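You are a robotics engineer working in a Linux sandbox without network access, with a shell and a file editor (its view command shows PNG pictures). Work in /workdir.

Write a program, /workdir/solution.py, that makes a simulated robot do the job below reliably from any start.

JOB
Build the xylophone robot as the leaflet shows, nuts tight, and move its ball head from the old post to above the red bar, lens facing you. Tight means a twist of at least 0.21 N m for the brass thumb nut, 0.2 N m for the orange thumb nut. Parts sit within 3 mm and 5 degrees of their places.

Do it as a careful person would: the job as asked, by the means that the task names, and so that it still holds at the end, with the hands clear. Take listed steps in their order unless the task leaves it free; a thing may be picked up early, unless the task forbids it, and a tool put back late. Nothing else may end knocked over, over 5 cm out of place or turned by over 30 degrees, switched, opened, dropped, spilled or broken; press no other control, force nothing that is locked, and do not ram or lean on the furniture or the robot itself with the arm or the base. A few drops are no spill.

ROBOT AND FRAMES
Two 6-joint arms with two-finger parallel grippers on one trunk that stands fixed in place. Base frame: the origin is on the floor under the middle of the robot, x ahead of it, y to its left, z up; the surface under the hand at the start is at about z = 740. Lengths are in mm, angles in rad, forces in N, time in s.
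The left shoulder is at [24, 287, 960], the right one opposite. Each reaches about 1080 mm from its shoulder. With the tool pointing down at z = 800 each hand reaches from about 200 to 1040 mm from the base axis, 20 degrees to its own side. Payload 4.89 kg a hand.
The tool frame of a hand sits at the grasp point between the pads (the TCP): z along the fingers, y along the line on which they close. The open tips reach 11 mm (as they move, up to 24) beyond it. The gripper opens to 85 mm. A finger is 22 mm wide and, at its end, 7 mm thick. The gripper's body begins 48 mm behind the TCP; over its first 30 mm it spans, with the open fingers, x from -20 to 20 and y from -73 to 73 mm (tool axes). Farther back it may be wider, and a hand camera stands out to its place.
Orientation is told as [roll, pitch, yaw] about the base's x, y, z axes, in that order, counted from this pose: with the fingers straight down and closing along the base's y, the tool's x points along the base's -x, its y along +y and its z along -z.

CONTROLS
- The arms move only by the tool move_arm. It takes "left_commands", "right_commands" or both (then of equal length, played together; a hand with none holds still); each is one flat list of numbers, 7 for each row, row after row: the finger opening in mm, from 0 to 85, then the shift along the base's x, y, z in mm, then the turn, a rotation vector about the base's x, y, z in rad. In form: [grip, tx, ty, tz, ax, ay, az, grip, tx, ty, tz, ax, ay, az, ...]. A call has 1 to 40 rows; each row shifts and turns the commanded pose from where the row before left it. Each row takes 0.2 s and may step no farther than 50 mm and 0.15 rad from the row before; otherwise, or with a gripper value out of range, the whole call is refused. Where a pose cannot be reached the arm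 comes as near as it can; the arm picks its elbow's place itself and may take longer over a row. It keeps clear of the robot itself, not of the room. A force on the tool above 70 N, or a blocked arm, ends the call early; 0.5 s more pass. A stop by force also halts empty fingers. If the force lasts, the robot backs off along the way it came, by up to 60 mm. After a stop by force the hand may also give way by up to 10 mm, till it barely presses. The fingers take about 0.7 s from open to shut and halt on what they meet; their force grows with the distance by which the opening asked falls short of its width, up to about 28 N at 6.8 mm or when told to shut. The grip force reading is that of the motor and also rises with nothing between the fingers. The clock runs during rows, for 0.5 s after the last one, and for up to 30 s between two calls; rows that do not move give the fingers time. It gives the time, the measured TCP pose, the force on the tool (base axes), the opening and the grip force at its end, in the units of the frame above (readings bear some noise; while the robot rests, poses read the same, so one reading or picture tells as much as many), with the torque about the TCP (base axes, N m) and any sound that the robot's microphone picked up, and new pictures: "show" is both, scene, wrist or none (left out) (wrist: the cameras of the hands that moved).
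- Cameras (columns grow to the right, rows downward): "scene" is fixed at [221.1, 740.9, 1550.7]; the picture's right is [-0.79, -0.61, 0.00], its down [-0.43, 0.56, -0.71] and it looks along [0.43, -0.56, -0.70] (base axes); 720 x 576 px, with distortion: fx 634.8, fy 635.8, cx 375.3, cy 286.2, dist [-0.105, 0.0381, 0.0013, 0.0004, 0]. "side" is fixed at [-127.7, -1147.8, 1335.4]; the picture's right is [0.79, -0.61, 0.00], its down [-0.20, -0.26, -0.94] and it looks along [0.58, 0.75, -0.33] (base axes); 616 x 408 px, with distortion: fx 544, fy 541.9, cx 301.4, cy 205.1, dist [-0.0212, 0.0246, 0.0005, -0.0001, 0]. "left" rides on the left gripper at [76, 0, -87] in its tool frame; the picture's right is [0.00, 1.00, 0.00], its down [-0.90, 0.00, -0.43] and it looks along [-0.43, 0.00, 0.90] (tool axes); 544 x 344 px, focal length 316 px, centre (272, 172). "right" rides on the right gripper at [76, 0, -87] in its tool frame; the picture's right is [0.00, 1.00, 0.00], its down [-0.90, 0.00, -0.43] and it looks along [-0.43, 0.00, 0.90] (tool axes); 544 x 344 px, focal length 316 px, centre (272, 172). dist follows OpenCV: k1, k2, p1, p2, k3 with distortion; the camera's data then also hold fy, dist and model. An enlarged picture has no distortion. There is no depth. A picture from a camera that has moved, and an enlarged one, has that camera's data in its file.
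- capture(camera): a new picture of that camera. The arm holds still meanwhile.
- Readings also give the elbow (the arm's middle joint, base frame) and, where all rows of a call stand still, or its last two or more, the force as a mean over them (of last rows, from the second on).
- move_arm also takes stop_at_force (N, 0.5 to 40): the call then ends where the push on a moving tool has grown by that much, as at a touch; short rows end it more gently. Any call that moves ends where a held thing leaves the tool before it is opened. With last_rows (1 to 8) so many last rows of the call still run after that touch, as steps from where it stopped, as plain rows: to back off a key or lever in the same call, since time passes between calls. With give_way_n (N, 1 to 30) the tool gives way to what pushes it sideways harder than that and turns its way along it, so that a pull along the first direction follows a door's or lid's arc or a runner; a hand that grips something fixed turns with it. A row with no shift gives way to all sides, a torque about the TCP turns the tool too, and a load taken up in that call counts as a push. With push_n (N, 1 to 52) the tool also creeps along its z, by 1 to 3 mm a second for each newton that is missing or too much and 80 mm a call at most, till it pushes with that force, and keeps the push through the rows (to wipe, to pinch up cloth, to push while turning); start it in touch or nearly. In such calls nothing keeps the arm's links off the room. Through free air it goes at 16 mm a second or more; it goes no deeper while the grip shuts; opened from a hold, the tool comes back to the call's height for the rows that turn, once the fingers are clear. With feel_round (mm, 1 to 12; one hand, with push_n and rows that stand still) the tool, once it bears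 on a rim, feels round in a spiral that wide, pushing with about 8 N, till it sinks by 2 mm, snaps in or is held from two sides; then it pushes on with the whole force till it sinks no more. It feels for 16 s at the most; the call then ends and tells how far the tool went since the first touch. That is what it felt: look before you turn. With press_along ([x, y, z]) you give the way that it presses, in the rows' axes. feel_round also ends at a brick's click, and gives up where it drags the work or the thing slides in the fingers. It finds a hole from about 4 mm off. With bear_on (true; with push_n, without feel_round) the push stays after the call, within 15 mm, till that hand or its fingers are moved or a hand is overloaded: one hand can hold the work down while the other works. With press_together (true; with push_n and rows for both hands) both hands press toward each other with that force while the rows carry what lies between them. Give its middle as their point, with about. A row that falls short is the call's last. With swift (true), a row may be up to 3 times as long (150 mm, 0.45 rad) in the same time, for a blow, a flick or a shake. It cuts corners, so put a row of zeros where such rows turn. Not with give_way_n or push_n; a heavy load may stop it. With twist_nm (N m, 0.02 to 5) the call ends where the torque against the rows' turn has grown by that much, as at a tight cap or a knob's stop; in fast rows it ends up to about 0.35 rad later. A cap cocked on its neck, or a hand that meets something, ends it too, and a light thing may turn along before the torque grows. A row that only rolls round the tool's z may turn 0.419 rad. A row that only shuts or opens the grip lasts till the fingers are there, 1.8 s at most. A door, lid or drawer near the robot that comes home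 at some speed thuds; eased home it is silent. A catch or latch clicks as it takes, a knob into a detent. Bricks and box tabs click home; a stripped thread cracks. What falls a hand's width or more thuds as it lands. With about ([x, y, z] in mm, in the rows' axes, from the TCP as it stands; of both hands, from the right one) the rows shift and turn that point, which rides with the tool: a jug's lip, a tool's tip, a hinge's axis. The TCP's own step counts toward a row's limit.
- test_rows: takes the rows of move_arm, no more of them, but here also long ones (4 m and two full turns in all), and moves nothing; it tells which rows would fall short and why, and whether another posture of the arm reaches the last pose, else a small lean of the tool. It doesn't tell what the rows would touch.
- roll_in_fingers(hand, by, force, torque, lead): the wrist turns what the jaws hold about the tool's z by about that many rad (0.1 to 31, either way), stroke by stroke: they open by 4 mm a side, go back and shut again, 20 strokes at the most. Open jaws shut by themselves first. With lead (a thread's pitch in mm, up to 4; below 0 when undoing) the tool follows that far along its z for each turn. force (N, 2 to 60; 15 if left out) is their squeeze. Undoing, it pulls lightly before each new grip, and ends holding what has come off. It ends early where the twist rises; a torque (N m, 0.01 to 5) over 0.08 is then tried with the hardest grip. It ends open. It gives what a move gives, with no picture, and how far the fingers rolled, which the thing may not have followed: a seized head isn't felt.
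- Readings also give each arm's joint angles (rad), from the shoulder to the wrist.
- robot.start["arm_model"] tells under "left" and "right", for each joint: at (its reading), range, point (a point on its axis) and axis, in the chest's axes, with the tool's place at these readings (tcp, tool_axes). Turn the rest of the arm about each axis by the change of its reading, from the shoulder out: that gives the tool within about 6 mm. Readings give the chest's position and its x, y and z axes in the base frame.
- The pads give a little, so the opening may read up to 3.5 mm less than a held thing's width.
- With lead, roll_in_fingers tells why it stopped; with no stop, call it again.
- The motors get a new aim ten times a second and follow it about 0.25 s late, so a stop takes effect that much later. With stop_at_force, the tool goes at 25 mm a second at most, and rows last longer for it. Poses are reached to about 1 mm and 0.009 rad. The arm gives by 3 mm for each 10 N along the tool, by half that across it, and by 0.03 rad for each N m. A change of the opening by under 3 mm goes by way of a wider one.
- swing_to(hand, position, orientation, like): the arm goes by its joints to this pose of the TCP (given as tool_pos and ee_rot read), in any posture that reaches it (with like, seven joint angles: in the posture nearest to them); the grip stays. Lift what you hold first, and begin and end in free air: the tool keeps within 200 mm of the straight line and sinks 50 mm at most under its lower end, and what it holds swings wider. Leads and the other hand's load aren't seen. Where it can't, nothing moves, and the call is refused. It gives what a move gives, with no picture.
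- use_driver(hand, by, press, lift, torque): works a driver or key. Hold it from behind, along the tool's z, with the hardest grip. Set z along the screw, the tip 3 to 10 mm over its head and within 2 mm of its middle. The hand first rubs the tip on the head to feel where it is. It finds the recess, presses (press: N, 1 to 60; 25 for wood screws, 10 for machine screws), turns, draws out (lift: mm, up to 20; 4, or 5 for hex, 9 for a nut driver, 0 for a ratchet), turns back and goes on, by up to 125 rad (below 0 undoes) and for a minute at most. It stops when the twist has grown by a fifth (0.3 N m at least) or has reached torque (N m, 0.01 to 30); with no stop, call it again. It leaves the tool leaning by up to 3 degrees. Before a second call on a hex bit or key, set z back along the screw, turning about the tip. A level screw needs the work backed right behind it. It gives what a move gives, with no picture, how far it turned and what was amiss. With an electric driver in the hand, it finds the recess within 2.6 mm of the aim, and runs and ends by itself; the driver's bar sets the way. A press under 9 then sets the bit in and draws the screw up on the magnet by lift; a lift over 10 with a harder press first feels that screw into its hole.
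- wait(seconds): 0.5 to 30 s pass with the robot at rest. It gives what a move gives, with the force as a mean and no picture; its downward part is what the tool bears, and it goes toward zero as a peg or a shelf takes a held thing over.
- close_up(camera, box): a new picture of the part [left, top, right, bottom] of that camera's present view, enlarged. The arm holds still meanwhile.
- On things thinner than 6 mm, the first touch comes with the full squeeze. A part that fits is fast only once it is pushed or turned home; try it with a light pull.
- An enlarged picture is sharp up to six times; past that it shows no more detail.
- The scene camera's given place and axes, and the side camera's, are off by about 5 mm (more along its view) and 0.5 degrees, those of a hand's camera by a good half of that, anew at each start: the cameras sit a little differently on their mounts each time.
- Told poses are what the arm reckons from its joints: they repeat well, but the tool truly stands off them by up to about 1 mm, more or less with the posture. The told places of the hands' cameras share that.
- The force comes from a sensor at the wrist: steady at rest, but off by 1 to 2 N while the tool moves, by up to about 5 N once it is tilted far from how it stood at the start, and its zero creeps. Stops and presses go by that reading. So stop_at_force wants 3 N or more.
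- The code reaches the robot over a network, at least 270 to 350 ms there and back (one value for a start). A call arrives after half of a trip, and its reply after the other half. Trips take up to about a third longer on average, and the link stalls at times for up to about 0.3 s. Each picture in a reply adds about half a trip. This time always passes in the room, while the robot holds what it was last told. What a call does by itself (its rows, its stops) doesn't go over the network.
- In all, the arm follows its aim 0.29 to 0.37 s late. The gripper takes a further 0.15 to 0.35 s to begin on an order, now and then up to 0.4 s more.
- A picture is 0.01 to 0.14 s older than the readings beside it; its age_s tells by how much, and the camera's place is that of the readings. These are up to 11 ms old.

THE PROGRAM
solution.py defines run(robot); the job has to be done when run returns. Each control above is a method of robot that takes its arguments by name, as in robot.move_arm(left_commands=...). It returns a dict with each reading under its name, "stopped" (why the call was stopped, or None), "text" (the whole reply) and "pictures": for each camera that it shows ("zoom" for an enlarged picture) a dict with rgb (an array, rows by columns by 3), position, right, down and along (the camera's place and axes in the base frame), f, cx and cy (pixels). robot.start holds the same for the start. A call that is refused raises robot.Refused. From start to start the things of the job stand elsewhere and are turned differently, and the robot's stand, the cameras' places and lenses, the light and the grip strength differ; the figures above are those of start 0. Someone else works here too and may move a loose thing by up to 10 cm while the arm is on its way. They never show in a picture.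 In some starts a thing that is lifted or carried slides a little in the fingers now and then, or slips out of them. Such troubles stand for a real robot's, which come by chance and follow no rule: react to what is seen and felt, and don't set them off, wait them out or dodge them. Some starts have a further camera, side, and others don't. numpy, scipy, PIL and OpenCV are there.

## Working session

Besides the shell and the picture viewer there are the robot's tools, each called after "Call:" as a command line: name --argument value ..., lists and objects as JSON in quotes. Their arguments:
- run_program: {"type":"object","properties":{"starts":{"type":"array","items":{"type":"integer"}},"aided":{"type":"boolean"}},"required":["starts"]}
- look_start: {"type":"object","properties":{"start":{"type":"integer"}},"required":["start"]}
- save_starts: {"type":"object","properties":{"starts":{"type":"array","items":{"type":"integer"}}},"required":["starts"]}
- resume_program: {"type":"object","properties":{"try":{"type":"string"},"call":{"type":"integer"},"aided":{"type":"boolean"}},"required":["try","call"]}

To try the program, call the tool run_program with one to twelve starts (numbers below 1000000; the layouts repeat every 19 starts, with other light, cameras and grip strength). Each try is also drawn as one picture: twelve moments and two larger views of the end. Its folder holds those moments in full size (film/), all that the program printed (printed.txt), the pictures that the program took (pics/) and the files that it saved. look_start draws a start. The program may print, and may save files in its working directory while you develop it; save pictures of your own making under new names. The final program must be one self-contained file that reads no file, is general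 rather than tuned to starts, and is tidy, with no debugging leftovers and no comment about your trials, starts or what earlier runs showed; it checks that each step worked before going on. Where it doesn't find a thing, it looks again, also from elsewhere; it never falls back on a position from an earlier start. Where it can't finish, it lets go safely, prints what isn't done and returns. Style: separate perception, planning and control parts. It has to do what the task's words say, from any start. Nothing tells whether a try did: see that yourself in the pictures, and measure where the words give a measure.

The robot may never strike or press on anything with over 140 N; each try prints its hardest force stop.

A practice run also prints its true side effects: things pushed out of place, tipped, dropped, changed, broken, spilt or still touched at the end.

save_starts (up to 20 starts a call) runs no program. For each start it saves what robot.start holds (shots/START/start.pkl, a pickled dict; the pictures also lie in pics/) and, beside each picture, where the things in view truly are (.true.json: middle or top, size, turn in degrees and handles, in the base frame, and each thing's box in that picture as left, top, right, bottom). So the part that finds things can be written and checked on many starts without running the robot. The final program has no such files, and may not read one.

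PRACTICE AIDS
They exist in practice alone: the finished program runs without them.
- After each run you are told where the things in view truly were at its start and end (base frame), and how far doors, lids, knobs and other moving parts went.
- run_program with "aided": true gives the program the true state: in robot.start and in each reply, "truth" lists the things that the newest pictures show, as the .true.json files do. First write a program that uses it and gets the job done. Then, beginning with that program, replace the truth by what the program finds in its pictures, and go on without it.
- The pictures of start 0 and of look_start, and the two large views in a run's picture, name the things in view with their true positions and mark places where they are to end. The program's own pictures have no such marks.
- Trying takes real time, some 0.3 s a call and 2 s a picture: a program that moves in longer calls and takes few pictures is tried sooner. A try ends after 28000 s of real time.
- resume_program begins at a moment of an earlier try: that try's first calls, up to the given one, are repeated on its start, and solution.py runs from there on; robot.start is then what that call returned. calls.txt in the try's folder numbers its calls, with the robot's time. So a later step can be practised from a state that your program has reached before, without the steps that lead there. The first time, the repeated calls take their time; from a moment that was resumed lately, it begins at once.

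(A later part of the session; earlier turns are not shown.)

```bash
cd /workdir; wc -l dev/src/*.py; cat dev/src/1_geometry.py dev/src/2_catalogue.py
```

```text
  270 dev/src/1_geometry.py
  226 dev/src/2_catalogue.py
  283 dev/src/3_perception.py
  239 dev/src/4_search.py
  307 dev/src/5_planning.py
  249 dev/src/6_control.py
  234 dev/src/7_job.py
 1808 total
"""Builds the xylophone robot of the leaflet and moves its ball head over the red bar.

Perception fits edge models of the parts to the hand cameras' pictures, planning picks grasps
and paths that are in reach and clear of everything seen, and control carries them out by feel.
Places are given in the bench frame: its origin is on the table under the xylophone's square
post, x points from the bars toward the beam, z up. Lengths are in mm, angles in rad.
"""
import functools
import itertools
from collections import namedtuple

import cv2
import numpy as np
from numpy.linalg import inv, norm
from scipy.optimize import least_squares
from scipy.spatial import ConvexHull
from scipy.spatial.transform import Rotation

# ======================================================================================
# Geometry
# ======================================================================================

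X, Y, Z = np.eye(3)
PI = np.pi


def pose(place=(0, 0, 0), yaw=0.0, pitch=0.0, roll=0.0):
    T = np.eye(4)
    T[:3, :3] = Rotation.from_euler("xyz", (roll, pitch, yaw)).as_matrix()
    T[:3, 3] = place
    return T


def nudge(six):
    """The pose made of a shift and a rotation vector."""
    T = np.eye(4)
    T[:3, :3] = Rotation.from_rotvec(six[3:]).as_matrix()
    T[:3, 3] = six[:3]
    return T


def from_axes(place, y, z):
    T = np.eye(4)
    T[:3] = np.column_stack([np.cross(y, z), y, z, place])
    return T


def apply(T, points):
    return points @ T[:3, :3].T + T[:3, 3]


def shifted(T, by):
    moved = T.copy()
    moved[:3, 3] += by
    return moved


def turn_between(A, B):
    return Rotation.from_matrix(B[:3, :3] @ A[:3, :3].T).as_rotvec()


def unit(v):
    return v / norm(v, axis=-1, keepdims=True)


def grid(*axes):
    return np.stack(np.meshgrid(*axes, indexing="ij"), -1).reshape(-1, len(axes))


def span(half, step):
    """Values from -half to half, zero among them."""
    count = int(round(half / step))
    return np.arange(-count, count + 1) * step


def rectangle(length, width, middle=(0, 0), yaw=0.0):
    corners = np.array([[1, 1], [-1, 1], [-1, -1], [1, -1]]) * [length / 2, width / 2]
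    return corners @ pose(yaw=yaw)[:2, :2].T + middle


def circle(radius, middle=(0, 0), sides=32):
    angles = np.arange(sides) * 2 * PI / sides
    return radius * np.column_stack([np.cos(angles), np.sin(angles)]) + middle


def rounded_rectangle(length, width, radius, middle):
    arc = circle(radius, sides=12)
    corners = rectangle(length - 2 * radius, width - 2 * radius, middle)
    return np.concatenate([c + np.roll(arc, -3 * k, 0)[:4] for k, c in enumerate(corners)])


def at_height(outline, z):
    return np.column_stack([outline, np.full(len(outline), z)])


def ring_about_x(radius, x, z=0.0, sides=32):
    return at_height(circle(radius, (0, z), sides), x)[:, [2, 0, 1]]


def box_corners(xs, ys, zs):
    return grid(xs, ys, zs).astype(float)


class Shape:
    """A rigid thing: the edges that a camera sees on it, and the convex solids that it fills."""

    def __init__(self):
        self.segments, self.tubes, self.balls, self.solids = [], [], [], []
        self._samples = {}

    def loop(self, points):
        self.segments += list(zip(points, np.roll(points, -1, 0)))
        return self

    def solid(self, points):
        self.solids.append(ConvexHull(points))
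        return self

    def prism(self, outline, low, high, top=None, corners=True):
        below, above = at_height(outline, low), at_height(outline if top is None else top, high)
        if top is None:
            self.loop(below)
        if corners:
            self.segments += list(zip(below, above))
        return self.loop(above).solid(np.r_[below, above])

    def cylinder(self, radius, low, high, middle=(0, 0), ends=True):
        rim = circle(radius, middle, 16)
        self.tubes.append((np.r_[middle, low], np.r_[middle, high], radius))
        if ends:
            self.loop(at_height(circle(radius, middle), low))
            self.loop(at_height(circle(radius, middle), high))
        return self.solid(np.r_[at_height(rim, low), at_height(rim, high)])

    def ball(self, middle, radius, flat=np.inf):
        self.balls.append((np.array(middle, float), radius))
        levels = np.maximum(radius * np.sin(np.linspace(-1.3, 1.3, 7)), -flat)
        rings = [at_height(circle(np.sqrt(radius**2 - z**2), sides=12), z) for z in levels]
        return self.solid(np.concatenate(rings) + middle)

    def faces(self):
        """For each solid, its planes as rows of an outward normal and an offset."""
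        return [np.unique(hull.equations.round(4), axis=0) for hull in self.solids]

    def _stacked(self):
        return np.concatenate(self.faces), np.cumsum([0] + [len(f) for f in self.faces[:-1]])

    def corners(self):
        return np.concatenate([hull.points[hull.vertices] for hull in self.solids])

    def middle(self):
        return (self.corners.min(0) + self.corners.max(0)) / 2

    def radius(self):
        return norm(self.corners - self.middle, axis=1).max()

    def core(self):
        """A few dozen points inside, some way from the surface."""
        half = np.ptp(self.corners, axis=0) / 2
        points = self.middle + grid(*(span(h, h / 8) for h in half))
        points = points[self.distance(points) < -1.9]
        return points[np.random.default_rng(0).permutation(len(points))[:30]]

    @functools.lru_cache(None)
    def skin(self, step):
        """Points spread over the surface, the corners among them."""
        points = [self.corners]
        for hull in self.solids:
            for triangle in hull.points[hull.simplices]:
                count = int(norm(triangle - np.roll(triangle, 1, 0), axis=1).max() / step) + 1
                weights = grid(range(count + 1), range(count + 1)) / count
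                weights = weights[weights.sum(1) < 1.001]
                points.append(triangle[0] + weights @ (triangle[1:] - triangle[0]))
        points = np.concatenate(points)
        return points[np.unique(np.round(points / step), axis=0, return_index=True)[1]]

    def distance(self, points):
        """How far each point is outside, at the least; below zero inside."""
        planes, starts = self._stacked
        return np.maximum.reduceat(points @ planes[:, :3].T + planes[:, 3], starts, 1).min(1)

    def tops(self, points, up):
        """How far it reaches above each point, along up; zero where it is not over the point."""
        planes, starts = self._stacked
        gain = planes[:, :3] @ up + 1e-9
        crossing = -(points @ planes[:, :3].T + planes[:, 3]) / gain
        enter = np.maximum.reduceat(np.where(gain < 0, crossing, 0), starts, 1)
        leave = np.minimum.reduceat(np.where(gain > 0, crossing, np.inf), starts, 1)
        return np.where(enter < leave, leave, 0).max(1)

    def hides(self, points, eye):
        planes, starts = self._stacked
        here = points @ planes[:, :3].T + planes[:, 3] + 0.15
        gain = planes[:, :3] @ eye + planes[:, 3] + 0.15 - here + 1e-9
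        crossing = -here / gain
        enter = np.maximum.reduceat(np.where(gain < 0, crossing, 0), starts, 1)
        leave = np.minimum.reduceat(np.where(gain > 0, crossing, 1), starts, 1)
        hidden = (np.maximum(enter, 0) < np.minimum(leave, 1)).any(1)
        for middle, radius in self.balls:
            rays = unit(eye - points)
            ahead = ((middle - points) * rays).sum(1)
            miss = norm(points + ahead[:, None] * rays - middle, axis=1)
            hidden |= (ahead > 0) & (miss < radius - 0.2)
        return hidden

    def outline(self, eye, step):
        """Points on the edges and silhouettes that are seen from eye, with their tangents."""
        if step not in self._samples:
            self._samples[step] = sample_segments(self.segments, step)
        pieces = [self._samples[step]]
        for a, b, radius in self.tubes:
            along = unit(b - a)
            toward = eye - a - along * (along @ (eye - a))
            ratio = radius / max(norm(toward), radius)
            if ratio < 1:
                toward = unit(toward)
                side = np.sqrt(1 - ratio**2) * np.cross(along, toward)
                offsets = radius * np.array([ratio * toward + side, ratio * toward - side])
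                pieces += [sample_segments([(a + o, b + o)], step) for o in offsets]
        for middle, radius in self.balls:
            toward, ratio = unit(eye - middle), radius / norm(eye - middle)
            plane = from_axes(middle, unit(np.cross(toward, (0.6, 0.8, 0))), toward)
            rim = at_height(circle(1, sides=max(8, int(2 * PI * radius / step))), 0)
            points = apply(plane, radius * (rim * np.sqrt(1 - ratio**2) + ratio * Z))
            pieces.append((points, np.cross(Z, rim) @ plane[:3, :3].T))
        points, tangents = (np.concatenate(column) for column in zip(*pieces))
        seen = ~self.hides(points, eye)
        return points[seen], tangents[seen]


def sample_segments(segments, step):
    starts, ends = np.array(segments, float).reshape(-1, 2, 3).transpose(1, 0, 2)
    lengths = norm(ends - starts, axis=1)
    stations = np.arange(step / 2, lengths.sum(), step)
    index = np.searchsorted(np.cumsum(lengths), stations)
    tangents = unit(ends - starts)[index]
    return ends[index] - tangents * (np.cumsum(lengths)[index] - stations)[:, None], tangents


def resting_on(shape, spot, yaw, across, up):
    """The pose on a spot of the table with this side up, and this line of it at a yaw from y."""
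    T = pose(yaw=yaw) @ inv(from_axes(np.zeros(3), across, up))
    middle, lowest = apply(T, shape.middle), apply(T, shape.corners)[:, 2].min()
    return shifted(T, spot - np.r_[middle[:2], lowest])


class Body:
    """A thing of the catalogue at a pose."""

    def __init__(self, kind, T, fixed=False, askew=False):
        self.kind, self.T, self.fixed = kind, T, fixed
        self.askew = askew  # whether its height and lean are in doubt
        self.sureness = 1.0
        self.exit = 20 * Z  # the shift that frees it from where it is

    @property
    def shape(self):
        return SHAPES[self.kind]

    @property
    def middle(self):
        return apply(self.T, self.shape.middle)


# ======================================================================================
# Catalogue: the gripper, the kit, and where the leaflet puts each part
# ======================================================================================

CAMERA_MOUNT = from_axes((76.35, 0, -86.4), Y, (-np.sin(0.4448), 0, np.cos(0.4448)))
CAMERA_MOUNT = CAMERA_MOUNT @ pose(yaw=PI / 2)
FOCAL, PICTURE = 316.0, np.array([544, 344])
LINK = 84.85  # from a link's hole to its stud or peg
TENONS = [(2.2, y) for y in (99.0, 165.0, 231.0)]
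RED_BAR = np.array([-114.0, 0.0, 32.0])
TABLE = np.array([[-490.0, -600.0], [300.0, 735.0]])
HEAD_AT_START = pose((4, -105.8, 66), yaw=PI / 2)


def fingertip(opening):
    """How far the fingertips reach beyond the TCP."""
    return -32.65 + np.sqrt(57.15**2 - (opening / 2 - 5.4) ** 2)


@functools.lru_cache(None)
def fingers(opening):
    shape, tip, inner = Shape(), fingertip(opening), opening / 2
    for side in (-1, 1):
        def slab(half_width, near, far, z):
            return box_corners((-half_width, half_width), (side * near, side * far), (z,))

        shape.solid(np.r_[slab(11, inner, inner + 7, tip), slab(11, inner, inner + 7, tip - 38)])
        shape.solid(np.r_[slab(7, inner + 7, inner + 10, tip - 4),
                          slab(8, inner + 1, inner + 14, tip - 9),
                          slab(8, inner + 1, inner + 17, tip - 38)])
        shape.solid(np.r_[slab(9, inner + 2, inner + 16, tip - 36),
                          slab(13, inner + 2, inner + 31, tip - 44),
                          slab(19, inner + 1, inner + 12, tip - 46),
                          slab(19, 6, 30, tip - 88),
                          slab(14, 6, min(75, inner + 60), tip - 86)])
    return shape


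def hand_back():
    """The palm, the wrist and the camera."""
    shape = Shape().solid(np.r_[box_corners((-20, 20), (-20, 20), (-48,)),
                                box_corners((-30, 30), (-64, 64), (-85,))])
    shape.cylinder(44, -160, -85).cylinder(55, -300, -160)
    shape.solid(box_corners((40, 100), (-21, 21), (-124, -81)))
    return shape.solid(box_corners((-54, -30), (-15, 15), (-124, -85)))


def stud(shape, radius, low, high, middle=(0, 0)):
    shape.cylinder(radius, low, high - 1, middle, ends=False)
    return shape.loop(at_height(circle(radius - 1, middle), high))


def peg(shape, size, low, high, middle=(0, 0), yaw=0.0, chamfer=1.2, taper=2.0):
    """A square or oblong pin with a chamfered end."""
    outline = rectangle(*size, middle, yaw)
    top = rectangle(*np.subtract(size, 2 * chamfer), middle, yaw)
    return shape.prism(outline, low, high - taper).prism(outline, high - taper, high, top)


def xylophone():
    shape = Shape().solid(box_corners((-186, 42), (-134, 268), (0, 6)))
    shape.solid(box_corners((-30.1, 35.6), (-127, 259), (0, 39.1)))
    shape.segments += [((x, -115, 39.1), (x, 245, 39.1)) for x in (-30.1, 35.6)]
    shape.solid(np.r_[box_corners((-157, -71), (-112,), (6, 32)),
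                      box_corners((-178, -50), (244,), (6, 32))])
    for nail in grid((-141.85, -86.1), 32.86 * np.arange(-3, 8)):
        shape.loop(at_height(circle(2, nail, 12), 33))
    for middle in TENONS:
        peg(shape, (32, 14), 39.1, 48.5, middle)
    stud(peg(shape, (10, 10), 39.1, 106.1, yaw=PI / 4), 3.95, 106.1, 120)
    old_post = HEAD_AT_START[:2, 3]
    shape.cylinder(12.9, 39.1, 66, old_post, ends=False)
    return shape.solid(box_corners((-4, 4), (-4, 4), (66, 80)) + np.r_[old_post, 0])


def leaflet():
    sheet = np.array([[0, 210, 1], [148, 210, 258], [148, -210, 258], [0, -210, 1]], float)
    return Shape().loop(sheet).solid(np.r_[sheet, box_corners((0, 192), (-210, 210), (0,))])


def rack():
    shape = Shape()
    for side in (-1, 1):
        shape.prism(rectangle(9.8, 169.5, (40 * side, 0)), 0, 16.3)
        shape.prism(rectangle(70, 9.3, (0, 30.8 * side)), 0, 4, corners=False)
    return shape


def carriage():
    shape = Shape().prism(rectangle(60.7, 27.7), 0, 31).loop(at_height(rectangle(33, 15), 0))
    return shape.loop(at_height(circle(9.7, (16.5, 0)), 31)).loop(ring_about_x(4.5, -30.35, 23))


def solenoid():
    shape = Shape().cylinder(8.85, 0, 35).cylinder(3, 36, 40.5)
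    return shape.loop(at_height(circle(8.85), 17)).loop(at_height(circle(8.85), 31))


def mallet():
    """Its origin is at the tip, which points along x."""
    shape = Shape().ball((-114.3, 0, 0), 11).loop(ring_about_x(2.2, 0, sides=12))
    shape.tubes.append((-104 * X, -1.5 * X, 2.88))
    return shape.solid(np.r_[ring_about_x(3, -104, sides=8), ring_about_x(3, -1, sides=8)])


def sleeve(radius, height, bore):
    shape = Shape().cylinder(radius, 0, height)
    return shape.loop(at_height(circle(bore), 0)).loop(at_height(circle(bore), height))


def thumb_nut(radius, bore):
    shape = Shape().cylinder(0.972 * radius, 4, 15).cylinder(0.6 * radius, 0, 4, ends=False)
    return shape.loop(at_height(circle(bore), 0)).loop(at_height(circle(bore), 15))


def link():
    """Its origin is under its hole, and it points along x."""
    shape = Shape().prism(rounded_rectangle(116.6, 27.6, 5.5, (LINK / 2, 0)), 0, 12, corners=False)
    hole = rectangle(10.8, 10.8)
    return shape.loop(at_height(hole, 0)).loop(at_height(hole, 12))


def ball_head():
    """Its origin is under its socket, and its lens looks along x."""
    shape = Shape().ball((0, 0, 23), 28, flat=23).loop(at_height(rectangle(9, 9), 0))
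    shape.loop(at_height(circle(15.9), 0))
    shape.loop(at_height(circle(23.5), 38.6)).loop(at_height(circle(22.5), 40))
    shape.loop(ring_about_x(13, 24.9, 23)).loop(ring_about_x(9, 31, 23))
    shape.tubes.append((np.array([24.8, 0, 23]), np.array([29.5, 0, 23]), 13.0))
    return shape.solid(np.r_[ring_about_x(13, 24.8, 23, 16), ring_about_x(13, 30.5, 23, 16)])


SHAPES = {
    "xylophone": xylophone(),
    "leaflet": leaflet(),
    "rack": rack(),
    "carriage": carriage(),
    "solenoid": solenoid(),
    "mallet": mallet(),
    "column": sleeve(15.9, 55, 7.5),
    "collar": sleeve(13.8, 12, 6.1),
    "brass nut": thumb_nut(15, 4.25),
    "orange nut": thumb_nut(13, 3.25),
    "lower link": stud(peg(link(), (10, 10), 12, 23, (LINK, 0), 0, 2, 3), 3, 23, 36, (LINK, 0)),
    "upper link": peg(link(), (8, 8), 12, 37, (LINK, 0), PI / 4, 1),
    "head": ball_head(),
}
HAND_BACK = hand_back()

# The logarithms of red / green, blue / green and green, each less the table's: middle, spread.
COLOURS = {
    "pale": ((0.16, -0.16, 0.6), (0.09, 0.12, 0.85)),
    "dark": ((0.16, -0.10, -1.1), (0.11, 0.12, 0.95)),
    "copper": ((0.5, -0.25, -1.0), (0.35, 0.35, 0.9)),
    "wood": ((0.26, -0.42, 0.3), (0.14, 0.21, 0.7)),
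    "violet": ((0.1, 0.25, -0.6), (0.12, 0.2, 0.7)),
    "brass": ((0.36, -1.25, 0.0), (0.16, 0.6, 0.8)),
    "orange": ((0.62, -0.85, 0.0), (0.25, 0.42, 0.8)),
    "teal": ((-0.5, -0.05, 0.0), (0.33, 0.12, 0.9)),
}

# A place to hold a part by: a point between the pads, the line they close on, and its drawback.
Nip = namedtuple("Nip", "point axis width cost")


def round_nips(width, *heights, cost=0):
    axes = at_height(circle(1, sides=24)[:12], 0)
    return [Nip(z * Z, axis, width, cost + 2 * k) for k, z in enumerate(heights) for axis in axes]


CARRIAGE_NIPS = [Nip(np.array([x, 0, z]), axis, width, cost) for x, z, axis, width, cost in (
    (0, 15, Y, 28, 0), (0, 24, Y, 28, 1), (14, 15, Y, 28, 2), (-14, 15, Y, 28, 2),
    (0, 15, X, 61, 3), (0, 24, X, 61, 4))]
LINK_NIPS = [Nip(np.array([x, 0, 10.3]), Y, 28, cost) for x, cost in (
    (5, 0), (18, 2), (42, 7), (75, 12))] + [Nip(np.array([42, 0, 6]), Z, 12, 6)]
MALLET_NIPS = [Nip(-48 * X, Y, 6, 0), Nip(-66 * X, Y, 6, 2)]

# count: how many the kit has; repeats: how often it looks the same in a turn about z (0: round)
Kind = namedtuple("Kind", "count colours repeats nips")
KIT = {
    "rack": Kind(1, ["dark"], 2, []),
    "carriage": Kind(3, ["pale"], 1, CARRIAGE_NIPS),
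    "solenoid": Kind(3, ["dark", "copper"], 0, round_nips(18, 28, 18)),
    "mallet": Kind(3, ["wood", "violet"], 1, MALLET_NIPS),
    "column": Kind(1, ["pale"], 0, round_nips(32, 42, 28)),
    "collar": Kind(1, ["dark"], 0, round_nips(28, 10.3, 6)),
    "brass nut": Kind(1, ["brass"], 0, round_nips(29, 10.5)),
    "orange nut": Kind(1, ["orange"], 0, round_nips(25.5, 10.5)),
    "lower link": Kind(1, ["pale"], 1, LINK_NIPS),
    "upper link": Kind(1, ["teal"], 1, LINK_NIPS),
    "head": Kind(1, ["pale", "dark"], 1, [Nip(16 * Z, Y, 56, 0)] + round_nips(57, 23, cost=8)),
}
AS_LAID_OUT = [(kind, pose((0, 0, 17 if kind == "mallet" else 0))) for kind in KIT if kind != "head"]

Thread = namedtuple("Thread", "pitch torque")


class Step(namedtuple("Step", "name kind parent place way entry thread", defaults=[None])):
    """A part goes to a place on its parent, along a way; for the last entry mm it is engaged."""

    @property
    def lean(self):
        """How far the hand may lean as it puts the part in."""
        return 0.06 if self.thread else 0.45


# The leaflet shows the orange nut and the collar in one step. The nut comes first here, as the
# upper link hangs askew until it is clamped.
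STEPS = [
    *(Step(f"carriage {k}", "carriage", "xylophone", pose((x, y, 39.1)), -Z, 9.5)
      for k, (x, y) in enumerate(TENONS, 1)),
    *(Step(f"solenoid {k}", "solenoid", f"carriage {k}", pose((x + 16.5, y, 54.8)), -Z, 15.5)
      for k, (x, y) in enumerate(TENONS, 1)),
    *(Step(f"mallet {k}", "mallet", f"carriage {k}", pose((x, y, 62.1)), X, 30.5)
      for k, (x, y) in enumerate(TENONS, 1)),
    Step("column", "column", "xylophone", pose((0, 0, 39.1)), -Z, 81),
    Step("lower link", "lower link", "xylophone", pose((0, 0, 94.1), -0.75 * PI), -Z, 26),
    Step("brass nut", "brass nut", "xylophone", pose((0, 0, 106.1)), -Z, 14, Thread(1.25, 0.3)),
    Step("upper link", "upper link", "lower link", pose((-60, -60, 106.1), 0.75 * PI), -Z, 24),
    Step("orange nut", "orange nut", "lower link", pose((-60, -60, 118.1)), -Z, 12, Thread(1, 0.3)),
    Step("collar", "collar", "upper link", pose((-120, 0, 118.1)), -Z, 25),
    Step("head", "head", "upper link", pose((-120, 0, 130.1), PI), -Z, 13),
]
PLACES = {"xylophone": np.eye(4), **{step.name: step.place for step in STEPS}}
```

```bash
cd /workdir; cat dev/src/3_perception.py dev/src/4_search.py
```

```text
# ======================================================================================
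# Perception
# ======================================================================================

HEADINGS = 8  # edge directions told apart
Fit = namedtuple("Fit", "T support seen")


def told_pose(picture):
    axes = np.column_stack([picture[name] for name in ("right", "down", "along")])
    return nudge(np.r_[picture["position"], Rotation.from_matrix(axes).as_rotvec()])


@functools.lru_cache(None)
def table_points(step):
    return at_height(grid(*(np.arange(low, high, step) for low, high in TABLE.T)), 0)


class View:
    """A picture, the pose of its camera, and the known shapes that may hide things in it."""

    def __init__(self, picture, camera, tool, blockers):
        self.rgb, self.camera, self.tool, self.blockers = picture["rgb"], camera, tool, blockers
        self.told = told_pose(picture)
        self.focal = picture["f"]
        self.centre = np.array([picture["cx"], picture["cy"]]) - 0.5
        self.size = np.array(self.rgb.shape[1::-1])
        self.smooth = cv2.GaussianBlur(self.rgb.astype(np.float32), (0, 0), 0.7)
        self.grain = np.median(norm(np.diff(self.smooth, axis=1), axis=2))
        self._edge_maps, self._paint_maps, self._way_maps = {}, {}, {}

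    @property
    def eye(self):
        return self.camera[:3, 3]

    def local(self, points):
        return (points - self.eye) @ self.camera[:3, :3]

    def project(self, points):
        local = self.local(points)
        return self.centre + self.focal * local[..., :2] / np.maximum(local[..., 2:], 1)

    def on_level(self, pixels, z):
        """Where the rays of these pixels meet the height z."""
        rays = at_height((pixels - self.centre) / self.focal, 1) @ self.camera[:3, :3].T
        return self.eye + rays * (z - self.eye[2]) / rays[:, 2:]

    def grain_size(self, point):
        """The width of a pixel at this point."""
        return max(self.local(point)[2], 1) / self.focal

    def depth(self):
        """For each pixel, how far it is to the nearest blocker."""
        depth = np.full(self.size[::-1] // 2, 1e4, np.float32)
        pixels = grid(*(2 * np.arange(n) + 0.5 for n in depth.shape))[:, ::-1]
        rays = at_height((pixels - self.centre) / self.focal, 1).reshape(*depth.shape, 3)
        for shape, T in self.blockers:
            relative = inv(T) @ self.camera
            for hull, planes in zip(shape.solids, shape.faces):
                corners = self.project(apply(T, hull.points)) / 2
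                low = np.clip(corners.min(0) - 1, 0, self.size // 2).astype(int)
                high = np.clip(corners.max(0) + 2, 0, self.size // 2).astype(int)
                window = np.s_[low[1]:high[1], low[0]:high[0]]
                gain = rays[window] @ (planes[:, :3] @ relative[:3, :3]).T + 1e-9
                crossing = -(planes[:, :3] @ relative[:3, 3] + planes[:, 3]) / gain
                enter = np.where(gain < 0, crossing, 0).max(2)
                hit = (enter > 0) & (enter < np.where(gain > 0, crossing, 1e4).min(2))
                depth[window] = np.where(hit, np.minimum(depth[window], enter), depth[window])
        return cv2.erode(depth, np.ones((3, 3)))

    def shows(self, points):
        pixels, distance = self.project(points), self.local(points)[:, 2]
        inside = ((pixels > 3) & (pixels < self.size - 4)).all(1) & (distance > 30)
        u, v = (pixels.clip(0, self.size - 1) / 2).astype(int).T
        return inside & (distance < self.depth[v, u] + 2 + 6 * distance / self.focal)

    def outline(self, shape, T, step):
        """The edge points that this view shows of a shape, and their normals in the picture."""
        points, tangents = shape.outline(apply(inv(T), self.eye), step)
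        placed = apply(T, points)
        along = self.project(placed + 0.1 * tangents @ T[:3, :3].T) - self.project(placed)
        shown = self.shows(placed)
        return points[shown], unit(along[shown] + 1e-9)[:, ::-1] * [1, -1]

    def edge_map(self, shrink):
        """For each heading, how edge-like each pixel of the shrunk picture is, from 0 to 1."""
        if shrink not in self._edge_maps:
            image = cv2.GaussianBlur(self.smooth, (0, 0), 0.4 * shrink)[::shrink, ::shrink]
            image = np.log(image + 25)
            du, dv = (cv2.Sobel(image, -1, *order, scale=1 / 8) for order in ((1, 0), (0, 1)))
            slopes = np.array([norm(du * np.cos(a) + dv * np.sin(a), axis=2)
                               for a in np.arange(HEADINGS) * PI / HEADINGS], np.float32)
            floor = 1.5 * np.median(slopes)
            edges = (slopes - 1.5 * np.roll(slopes, HEADINGS // 2, 0) - floor).clip(0)
            edges /= edges + floor + 0.015
            spread = [cv2.blur(cv2.dilate(layer, np.ones((3, 3))), (3, 3)) for layer in edges]
            self._edge_maps[shrink] = (np.array(spread) * 2 + edges) / 3
        return self._edge_maps[shrink]

    def pixels_of(self, points, shifts, shrink=1):
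        """Rows and columns, in the shrunk picture, of the points moved by each of the shifts."""
        x, y, z = (np.add.outer(a, b, dtype=np.float32) for a, b in
                   zip((shifts @ self.camera[:3, :3]).T, self.local(points).T))
        zoom, centre = np.float32(self.focal / shrink) / z, self.centre / shrink + 0.5
        last = (self.size - 1) // shrink
        return ((y * zoom + float(centre[1])).astype(int).clip(0, last[1]),
                (x * zoom + float(centre[0])).astype(int).clip(0, last[0]))

    def scores(self, shape, T, shifts, coarseness):
        """How well the picture's edges bear out a shape at T moved by each of the shifts."""
        points, normals = self.outline(shape, T, round(max(2, shape.radius / 10)))
        if len(points) < 12:
            return np.zeros(len(shifts))
        shrink = max(1, round(coarseness / 2 / self.grain_size(apply(T, shape.middle))))
        headings = np.round(np.arctan2(normals[:, 1], normals[:, 0]) * HEADINGS / PI).astype(int)
        rows, columns = self.pixels_of(apply(T, points), shifts, shrink)
        return self.edge_map(shrink)[headings % HEADINGS, rows, columns].sum(1) / (len(points) + 6)

    def tint(self):
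        """Each pixel's colour against the table's, in the terms of COLOURS."""
        red, green, blue = np.log(self.smooth + 8).transpose(2, 0, 1)
        tint = np.dstack([red - green, blue - green, green])
        table = table_points(8)
        table = table[self.shows(table)]
        samples = tint[self.pixels_of(table, np.zeros((1, 3)))][0] if len(table) > 20 else tint[::8]
        samples = samples.reshape(-1, 3)
        bluest = samples[samples[:, 1] - samples[:, 0] >= np.median(samples[:, 1] - samples[:, 0])]
        return tint - np.median(bluest, axis=0)

    def paint(self, kind):
        """How well each pixel's colour suits a kind of part, from 0 to 1."""
        if kind not in self._paint_maps:
            misses = [np.square(np.square((self.tint - np.float32(middle)) / np.float32(spread)))
                      for middle, spread in map(COLOURS.get, KIT[kind].colours)]
            glare = (self.smooth.min(2) > 215) & ("pale" in KIT[kind].colours)
            self._paint_maps[kind] = np.maximum(np.exp(-np.sum(misses, axis=3).min(0)), glare)
        return self._paint_maps[kind]

    def way_to_paint(self, kind, points):
        """How far each point is, across the view, from anything in the colour of a kind of part."""
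        if kind not in self._way_maps:
            bare = (self.paint(kind) < 0.5).astype(np.uint8)
            self._way_maps[kind] = cv2.distanceTransform(bare, cv2.DIST_L2, 3) / self.focal
        pixels = self.pixels_of(points, np.zeros((1, 3)))
        return self._way_maps[kind][pixels][0] * self.local(points)[:, 2]

    def colour_shares(self, kind, T, shifts):
        """How much of a part at T, moved by each of the shifts, is seen in its own colour."""
        core = apply(T, SHAPES[kind].core)
        rows, columns = self.pixels_of(core, shifts)
        depth = np.add.outer(shifts @ self.camera[:3, 2], self.local(core)[:, 2])
        shown = self.depth[rows // 2, columns // 2] > depth - 8
        return (self.paint(kind)[rows, columns] * shown).sum(1) / shown.sum(1).clip(0.8 * len(core))

    def nearest_edges(self, pixels, normals, reach):
        """For each pixel, the offset along its normal of the likeliest edge, or nan."""
        steps = span(reach + 1.5, 0.5)
        tangents = normals[:, ::-1] * [1, -1]
        profile = 0
        for side in (-1.5, 0, 1.5):
            spots = (pixels + side * tangents)[:, None] + steps[:, None] * normals[:, None]
            profile += cv2.remap(self.smooth, spots.astype(np.float32), None, cv2.INTER_CUBIC,
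                                 borderMode=cv2.BORDER_REPLICATE) / 3
        slope = norm(profile[:, 2:] - profile[:, :-2], axis=2)
        before, here, after, steps = slope[:, :-2], slope[:, 1:-1], slope[:, 2:], steps[2:-2]
        peaks = (here > before) & (here >= after) & (here > 1.5 + 1.5 * self.grain)
        merit = np.where(peaks, np.sqrt(here) * np.exp(-0.5 * (steps / reach) ** 2), 0)
        best = np.arange(len(pixels)), merit.argmax(1)
        bend = np.minimum(before[best] - 2 * here[best] + after[best], -1e-6)
        offsets = steps[best[1]] + 0.25 * (before[best] - after[best]) / bend
        return np.where(merit[best] > 0, offsets, np.nan)

    def matches(self, shape, T, reach):
        """Model points with the picture's edge points and normals, found within reach mm."""
        size = self.grain_size(apply(T, shape.middle))
        points, normals = self.outline(shape, T, 1.0 if size < 0.6 else 2.0)
        if not len(points):
            return points, normals, normals, 0
        pixels = self.project(apply(T, points))
        offsets = self.nearest_edges(pixels, normals, max(1.5, reach / size))
        found = np.isfinite(offsets)
        edges = pixels + offsets[:, None] * normals
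        return points[found], edges[found], normals[found], len(points)


def refine(shape, T, views, slack, pivot=None, reaches=(2, 1.2, 0.7, 0.5)):
    """Pulls a pose onto the pictures' edges.

    slack tells how far it may be off along and about the axes of pivot, by default its middle.
    """
    start, free = T, np.flatnonzero(slack)
    stiffness = 1 / np.array(slack, float)[free] ** 2
    change, support, seen = np.zeros(6), 0, 0
    pivot = pose(apply(T, shape.middle)) if pivot is None else pivot
    for reach in reaches:
        matches = [view.matches(shape, T, reach) for view in views]
        seen = sum(match[3] for match in matches)
        for _ in range(3):
            system, pull, support = np.diag(stiffness), stiffness * change[free], 0
            for view, (points, edges, normals, _) in zip(views, matches):
                placed = apply(T, points)
                local, size = view.local(placed), view.grain_size(apply(T, shape.middle))
                errors = ((view.project(placed) - edges) * normals).sum(1)
                slope = np.column_stack([normals, -(normals * local[:, :2]).sum(1) / local[:, 2]])
                slope = (slope * view.focal / local[:, 2:]) @ view.camera[:3, :3].T @ pivot[:3, :3]
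                arms = apply(inv(pivot), placed) - change[:3]
                jacobian = np.column_stack([slope, np.cross(arms, slope)])[:, free]
                weights = 1 / (1 + (errors / max(0.5, reach / size / 3)) ** 2)
                weights *= 100 / (len(points) + 30) / (1 + (0.15 / size) ** 2)
                system += jacobian.T @ (weights[:, None] * jacobian)
                pull += jacobian.T @ (weights * errors)
                support += (abs(errors) < max(0.8, 0.45 / size)).sum()
            change[free] -= np.linalg.solve(system, pull)
            T = pivot @ nudge(change) @ inv(pivot) @ start
    return Fit(T, support / (seen + 5), seen)


def best_of(shape, views, poses, shifts, coarseness):
    """The pose and shift, of those given, that the views bear out best."""
    table = np.array([sum(view.scores(shape, T, shifts, coarseness) for view in views)
                      for T in poses])
    row, column = np.unravel_index(table.argmax(), table.shape)
    return shifted(poses[row], shifts[column])


def turned(shape, T, axis, angles):
    """The poses of a shape turned about its middle."""
    pivot = pose(apply(T, shape.middle))
    return [pivot @ nudge(np.r_[0, 0, 0, angle * axis]) @ inv(pivot) @ T for angle in angles]


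def find_red_bar(view, table_height):
    """A first guess of the bench frame, from a view that is placed in the robot's frame."""
    red, green, blue = view.smooth.transpose(2, 0, 1)
    for ratio in (1.9, 1.7, 2.2):
        mask = (red > ratio * green) & (green < 1.4 * blue + 8)
        if not mask.any():
            continue
        mask &= red > 0.65 * np.percentile(red[mask], 85)
        labels = cv2.connectedComponents(mask.astype(np.uint8))[1]
        for label in np.flatnonzero(np.bincount(labels.ravel())[1:] > 150) + 1:
            points = view.on_level(np.argwhere(labels == label)[:, ::-1], table_height + RED_BAR[2])
            variances, axes = np.linalg.eigh(np.cov(points[:, :2].T))
            width, length = np.sqrt(12 * variances.clip(0))
            if 23 < width < 31 and 94 < length < 108:
                yaw = np.arctan(axes[1, 1] / axes[0, 1])
                return pose(points.mean(0), yaw) @ pose(-RED_BAR)
    return None


def calibrate(views, frame, mount):
    """The bench frame and the camera's error on its mount that best explain views of the base."""
    shape = SHAPES["xylophone"]

    def place_cameras(x):
        new_frame, new_mount = frame @ pose(x[:3], x[3] / 200), mount @ nudge(x[4:10] / scale)
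        for view, jitter in zip(views, x[10:].reshape(-1, 3)):
            view.camera = shifted(inv(new_frame) @ view.told @ new_mount, jitter)
        return new_frame, new_mount

    def errors(x):
        place_cameras(x)
        misses = [((view.project(points) - edges) * normals).sum(1)
                  for view, (points, edges, normals, _) in zip(views, matches)]
        robust = np.arcsinh(np.concatenate(misses) / 0.3)
        return np.r_[0.25 * robust, x[:10] / 5, x[10:] / 0.3]

    scale, x = np.array([1, 1, 1, 300, 300, 300]), np.zeros(10 + 3 * len(views))
    place_cameras(x)
    poses = []
    for view in views:
        T = best_of(shape, [view], [np.eye(4)], grid(span(7, 1), span(7, 1), [0]), 1.5)
        poses.append(refine(shape, T, [view], (3, 3, 3, 0.01, 0.01, 0.02), None, (3, 2, 1, 0.5)).T)
    for _ in range(2):
        matches = [view.matches(shape, T, 0.7) for view, T in zip(views, poses)]
        x = least_squares(errors, x, method="lm").x
        frame_and_mount, poses = place_cameras(x), [np.eye(4)] * len(views)
    support = refine(shape, np.eye(4), views, [0.01] * 3 + [0] * 3, reaches=[0.7]).support
    return (*frame_and_mount, support)


ON_TABLE = (3, 3, 0, 0, 0, 0.1)  # slack of a thing whose height and lean are known
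ASKEW = (3, 3, 2, 0.1, 0.1, 0.1)


class Ground:
    """The heights of all that a falling part may come to lie on."""

    STEP = 2

    def __init__(self, bodies):
        cells = table_points(self.STEP)
        heights = np.zeros(len(cells), np.float32)
        for body in bodies:
            if body.kind != "leaflet" and apply(body.T, body.shape.corners)[:, 2].min() < 45:
                near = norm((cells - body.middle)[:, :2], axis=1) < body.shape.radius
                tops = body.shape.tops(apply(inv(body.T), cells[near]), body.T[2, :3])
                heights[near] = np.maximum(heights[near], tops)
        self.heights = heights.reshape(len(np.arange(*TABLE[:, 0], self.STEP)), -1)

    def under(self, spots, offsets=np.zeros((1, 3))):
        """The height under each of the spots, moved by each of the offsets."""
        spots, offsets = (spots[:, :2] - TABLE[0]) / self.STEP, offsets[:, :2] / self.STEP
        i, j = (np.add.outer(a, b).clip(0, count - 1) for a, b, count in
                zip(spots.T.round().astype(int), offsets.T.round().astype(int), self.heights.shape))
        return self.heights[i, j]

    def settle(self, shape, T, spots):
        """The spots raised to where a shape at T would touch down, and whether it stays there."""
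        points = apply(T, shape.skin(5))
        depths = self.under(spots, points) - np.float32(points[:, 2])
        heights = depths.max(1)
        arms = (points - apply(T, shape.core).mean(0))[:, :2] @ circle(1, sides=8).T
        props = np.float32(depths > heights[:, None] - 2) @ np.float32(arms > -0.12 * shape.radius)
        return spots + heights[:, None] * Z, props.all(1)


def ways_to_lie(kind):
    """A part's poses with each side up that may come to the top when it falls."""
    shape = SHAPES[kind]

    def tilts(across, first, last):
        width = np.ptp(shape.corners - np.outer(shape.corners @ across, across), axis=0).max()
        step = PI / 2 / np.ceil(width / 7)
        angles = [angle for angle in span(PI, step)[1:] if first <= angle <= last]
        return [(across, np.cos(a) * Z + np.sin(a) * np.cross(across, Z)) for a in angles]

    if kind == "mallet":
        sides = tilts(Y, -0.6, 0.6)
    elif kind == "head":
        sides = [side for axis in at_height(circle(1, sides=20)[:10], 0)
                 for side in tilts(axis, -PI, PI)]
    elif KIT[kind].repeats:
        sides = tilts(Y, -PI, PI) + tilts(X, -PI, PI)
    else:
        sides = tilts(Y, 0, PI / 2 + 0.01 if kind in ("column", "collar") else PI + 0.01)
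    sides = {tuple(up.round(3)): (across, up) for across, up in sides}.values()
    return [(kind, resting_on(shape, np.zeros(3), 0, *side)) for side in sides]


def headings_of(kind, rest):
    """A resting pose turned every way about z, in steps that a picture can tell apart."""
    shape, repeats = SHAPES[kind], KIT[kind].repeats if abs(rest[2, 2]) > 0.999 else 1
    count = int(2 * PI * shape.radius / 5 / repeats) if repeats else 1
    centred = shifted(rest, -apply(rest, shape.middle) * [1, 1, 0])
    return [pose(yaw=2 * PI * k / count / max(1, repeats)) @ centred for k in range(count)]


def candidates(view, kind, poses, places, stable):
    """The likeliest pose on each patch of the table, of each pose moved to each of its places."""
    shares = np.zeros(stable.shape)
    for k in np.flatnonzero(stable.any(1)):
        shares[k, stable[k]] = view.colour_shares(kind, poses[k], places[k, stable[k]])
    patches = np.round(places[0, :, :2] / 24) @ [1, 1000]
    for patch in np.unique(patches[shares.max(0) > 0.4]):
        local, best = shares[:, patches == patch], (0.3, None)
        for k in np.flatnonzero(local.max(1) > max(0.4, 0.8 * local.max())):
            here = places[k, patches == patch]
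            middle = here.mean(0)
            scores = view.scores(SHAPES[kind], shifted(poses[k], middle), here - middle, 3)
            scores *= np.minimum(1, local[k] / 0.55)
            if scores.max() > best[0]:
                best = scores.max(), shifted(poses[k], here[scores.argmax()])
        if best[1] is not None:
            yield best


def guesses(views, kind, rest, spots, ground):
    """Where each view suggests a part that rests in this way, on the ground if one is given."""
    shape, poses = SHAPES[kind], headings_of(kind, rest)
    middles = spots + apply(poses[0], shape.middle) + (ground.under(spots) * Z if ground else 0)
    hollow = max(0, shape.distance(shape.middle[None])[0]) + (15 if ground else 9)
    near = np.array([view.shows(middles + 10 * Z) & (view.way_to_paint(kind, middles) < hollow)
                     for view in views])
    spots, near = spots[near.any(0)], near[:, near.any(0)]
    settled = [ground.settle(shape, T, spots) if ground else (spots, np.ones(len(spots), bool))
               for T in poses]
    places, stable = (np.array(column) for column in zip(*settled))
    return [guess for view, mask in zip(views, near)
            for guess in candidates(view, kind, poses, places[:, mask], stable[:, mask])]


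def merit(body, views, coarseness=1):
    """How sure it is that the body is there, from the two views that tell most for it."""
    here, votes = np.zeros((1, 3)), [0.0] * (not views)
    for view in views:
        edges = view.scores(body.shape, body.T, here, coarseness)[0]
        colour = view.colour_shares(body.kind, body.T, here)[0]
        votes.append(max(edges * min(1, colour / 0.55), 2 * edges - 1))
    return float(np.mean(sorted(votes)[-2:]))


def overlap(first, second):
    if norm(first.middle - second.middle) > first.shape.radius + second.shape.radius:
        return False
    return any(a.shape.distance(apply(inv(a.T) @ b.T, b.shape.core)).min() < -1
               for a, b in ((first, second), (second, first)))


def slack_of(body):
    return ASKEW if body.askew else ON_TABLE


def seeing(views, body):
    core = apply(body.T, body.shape.core)
    return [view for view in views if view.shows(core + 10 * Z).mean() > 0.7]


def detect(views, rests, spots, known, ground=None):
    """The things that the views show on the spots, the surest first, none within a known one.

    rests lists the ways in which they may lie, as pairs of a kind and a pose. Without a ground
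    they lie on the table.
    """
    for body in [] if ground else known:
        near = norm(spots - body.middle, axis=1) < body.shape.radius
        near[near] = body.shape.distance(apply(inv(body.T), spots[near] + 4 * Z)) < 3
        spots = spots[~near]
    found = []
    for kind in dict(rests):
        bodies, scores, tried = [], [], []
        for rest in (rest for other, rest in rests if other == kind):
            for score, T in guesses(views, kind, rest, spots, ground):
                lowest = apply(T, SHAPES[kind].corners)[:, 2].min()
                askew = ground is not None and (lowest > 1 or abs(T[2, :3]).max() < 0.999)
                bodies.append(Body(kind, T, askew=askew or bool(ground and kind == "mallet")))
                scores.append(merit(bodies[-1], seeing(views, bodies[-1]), 3) if ground else score)
        for body in (bodies[k] for k in np.argsort(scores)[::-1]):
            core = apply(body.T, body.shape.core)
            if len(tried) > (40 if ground else 6 * KIT[kind].count + 4):
                break
            if (any(norm(core - other, axis=1).mean() < (4 if ground else 8) for other in tried)
                    or any(overlap(body, other) for other in known)):
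                continue
            tried.append(core)
            witnesses = seeing(views, body)
            if witnesses:
                body.T = refine(body.shape, body.T, witnesses, slack_of(body), None, (3, 2, 1)).T
                body.sureness = merit(body, witnesses) - 0.03 * body.askew
                found.append(body)
    return winners(found)


def winners(bodies):
    """The bodies that no surer one is in the way of, the surest first."""
    kept = []
    for body in sorted(bodies, key=lambda body: -body.sureness):
        if body.sureness > 0.2 and not any(overlap(body, other) for other in kept):
            kept.append(body)
    return kept


def find_leaflet(views):
    shape = SHAPES["leaflet"]
    places = grid((80, 140), span(120, 60) + 60, span(0.25, 0.02))
    poses = [pose((x, y, 0), yaw) for x, y, yaw in places]
    T = best_of(shape, views, poses, grid(span(32, 4), span(32, 4), [0]), 5)
    return refine(shape, T, views, (6, 6, 0, 0, 0, 0.03), reaches=(6, 4, 2))


def follow(body, views, distance=6, angle=0.1):
    """Fits a resting body anew, which may have slid or turned by this much."""
    is_round = not KIT[body.kind].repeats and abs(body.T[2, 2]) > 0.999
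    angles = [0] if is_round else span(angle, 1.5 / body.shape.radius)
    shifts = grid(span(distance, 1.5), span(distance, 1.5), [0])
    T = best_of(body.shape, views, turned(body.shape, body.T, Z, angles), shifts, 1.5)
    return refine(body.shape, T, views, slack_of(body))


def fit_in_hand(load, view, opening):
    """Fits a held part, which may have slid between the pads; the pose is in the tool's frame."""
    shape, T = load.shape, view.tool @ load.T
    pads = view.tool @ pose((0, 0, fingertip(opening) - 7))
    between_pads = apply(pads, grid(span(10, 2), [0], np.arange(-29, 7.0)))
    poses = [pads @ pose(pitch=a) @ inv(pads) @ T for a in span(0.45, 1.5 / shape.radius)]
    shifts = grid(span(12, 1.5), [0], span(15, 1.5)) @ pads[:3, :3].T
    slack = (1.5, 0.5, 1.5, 0.008, 0.04, 0.008)
    fit, moved = (refine(shape, guess, [view], slack, pads)
                  for guess in (T, best_of(shape, [view], poses, shifts, 1.5)))
    if (moved.support > fit.support + 0.08
            and shape.distance(apply(inv(moved.T), between_pads)).min() < 0):
        fit = moved
    return fit._replace(T=inv(view.tool) @ fit.T)


def fit_in_place(kind, goal, way, views):
    """Fits a part that is on its seat; a link's sag is left out of the pose that it gives."""
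    shape, is_round, sagging = SHAPES[kind], not KIT[kind].repeats, kind.endswith("link")
    edge = pose(18 * X * sagging)
    poses = [goal @ edge @ pose(pitch=sag) @ inv(edge) for sag in np.arange(1 + 10 * sagging) / 60]
    T = best_of(shape, views, poses, np.arange(-2.0, 20)[:, None] * -way, 1)
    turns = (0, 0, 0) if is_round else (0.005, 0.005 + 0.03 * sagging, 0.03)
    fit = refine(shape, T, views, (*(0.5 + abs(way)), *turns), T @ edge)
    level = pose(yaw=turn_between(goal, fit.T)[2]) @ shifted(goal, -goal[:3, 3])
    return fit._replace(T=shifted(level, (fit.T @ edge)[:3, 3]) @ inv(edge))


def spots_around(place, radius):
    spots = table_points(3)
    return spots[norm((spots - place)[:, :2], axis=1) < radius]


def review(scene, views, spots):
    """Brings the scene up to date with what the views show on these spots of the table."""
    doubtful = []
    for body in scene.loose():
        witnesses = seeing(views, body)
        if witnesses and norm((spots - body.middle)[:, :2], axis=1).min() < 10:
            body.T = follow(body, witnesses).T
            body.sureness = merit(body, witnesses)
            if body.sureness < 0.6:
                scene.bodies.remove(body)
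                doubtful += [body] if body.sureness > 0.35 else []
    for body in winners(doubtful + detect(views, AS_LAID_OUT, spots, scene.bodies)):
        rivals = [other for other in scene.bodies if other.kind == body.kind
                  and other.sureness > body.sureness - 0.15]
        if body.sureness > (0.3 if len(rivals) < KIT[body.kind].count else 0.68):
            scene.bodies.append(body)
```

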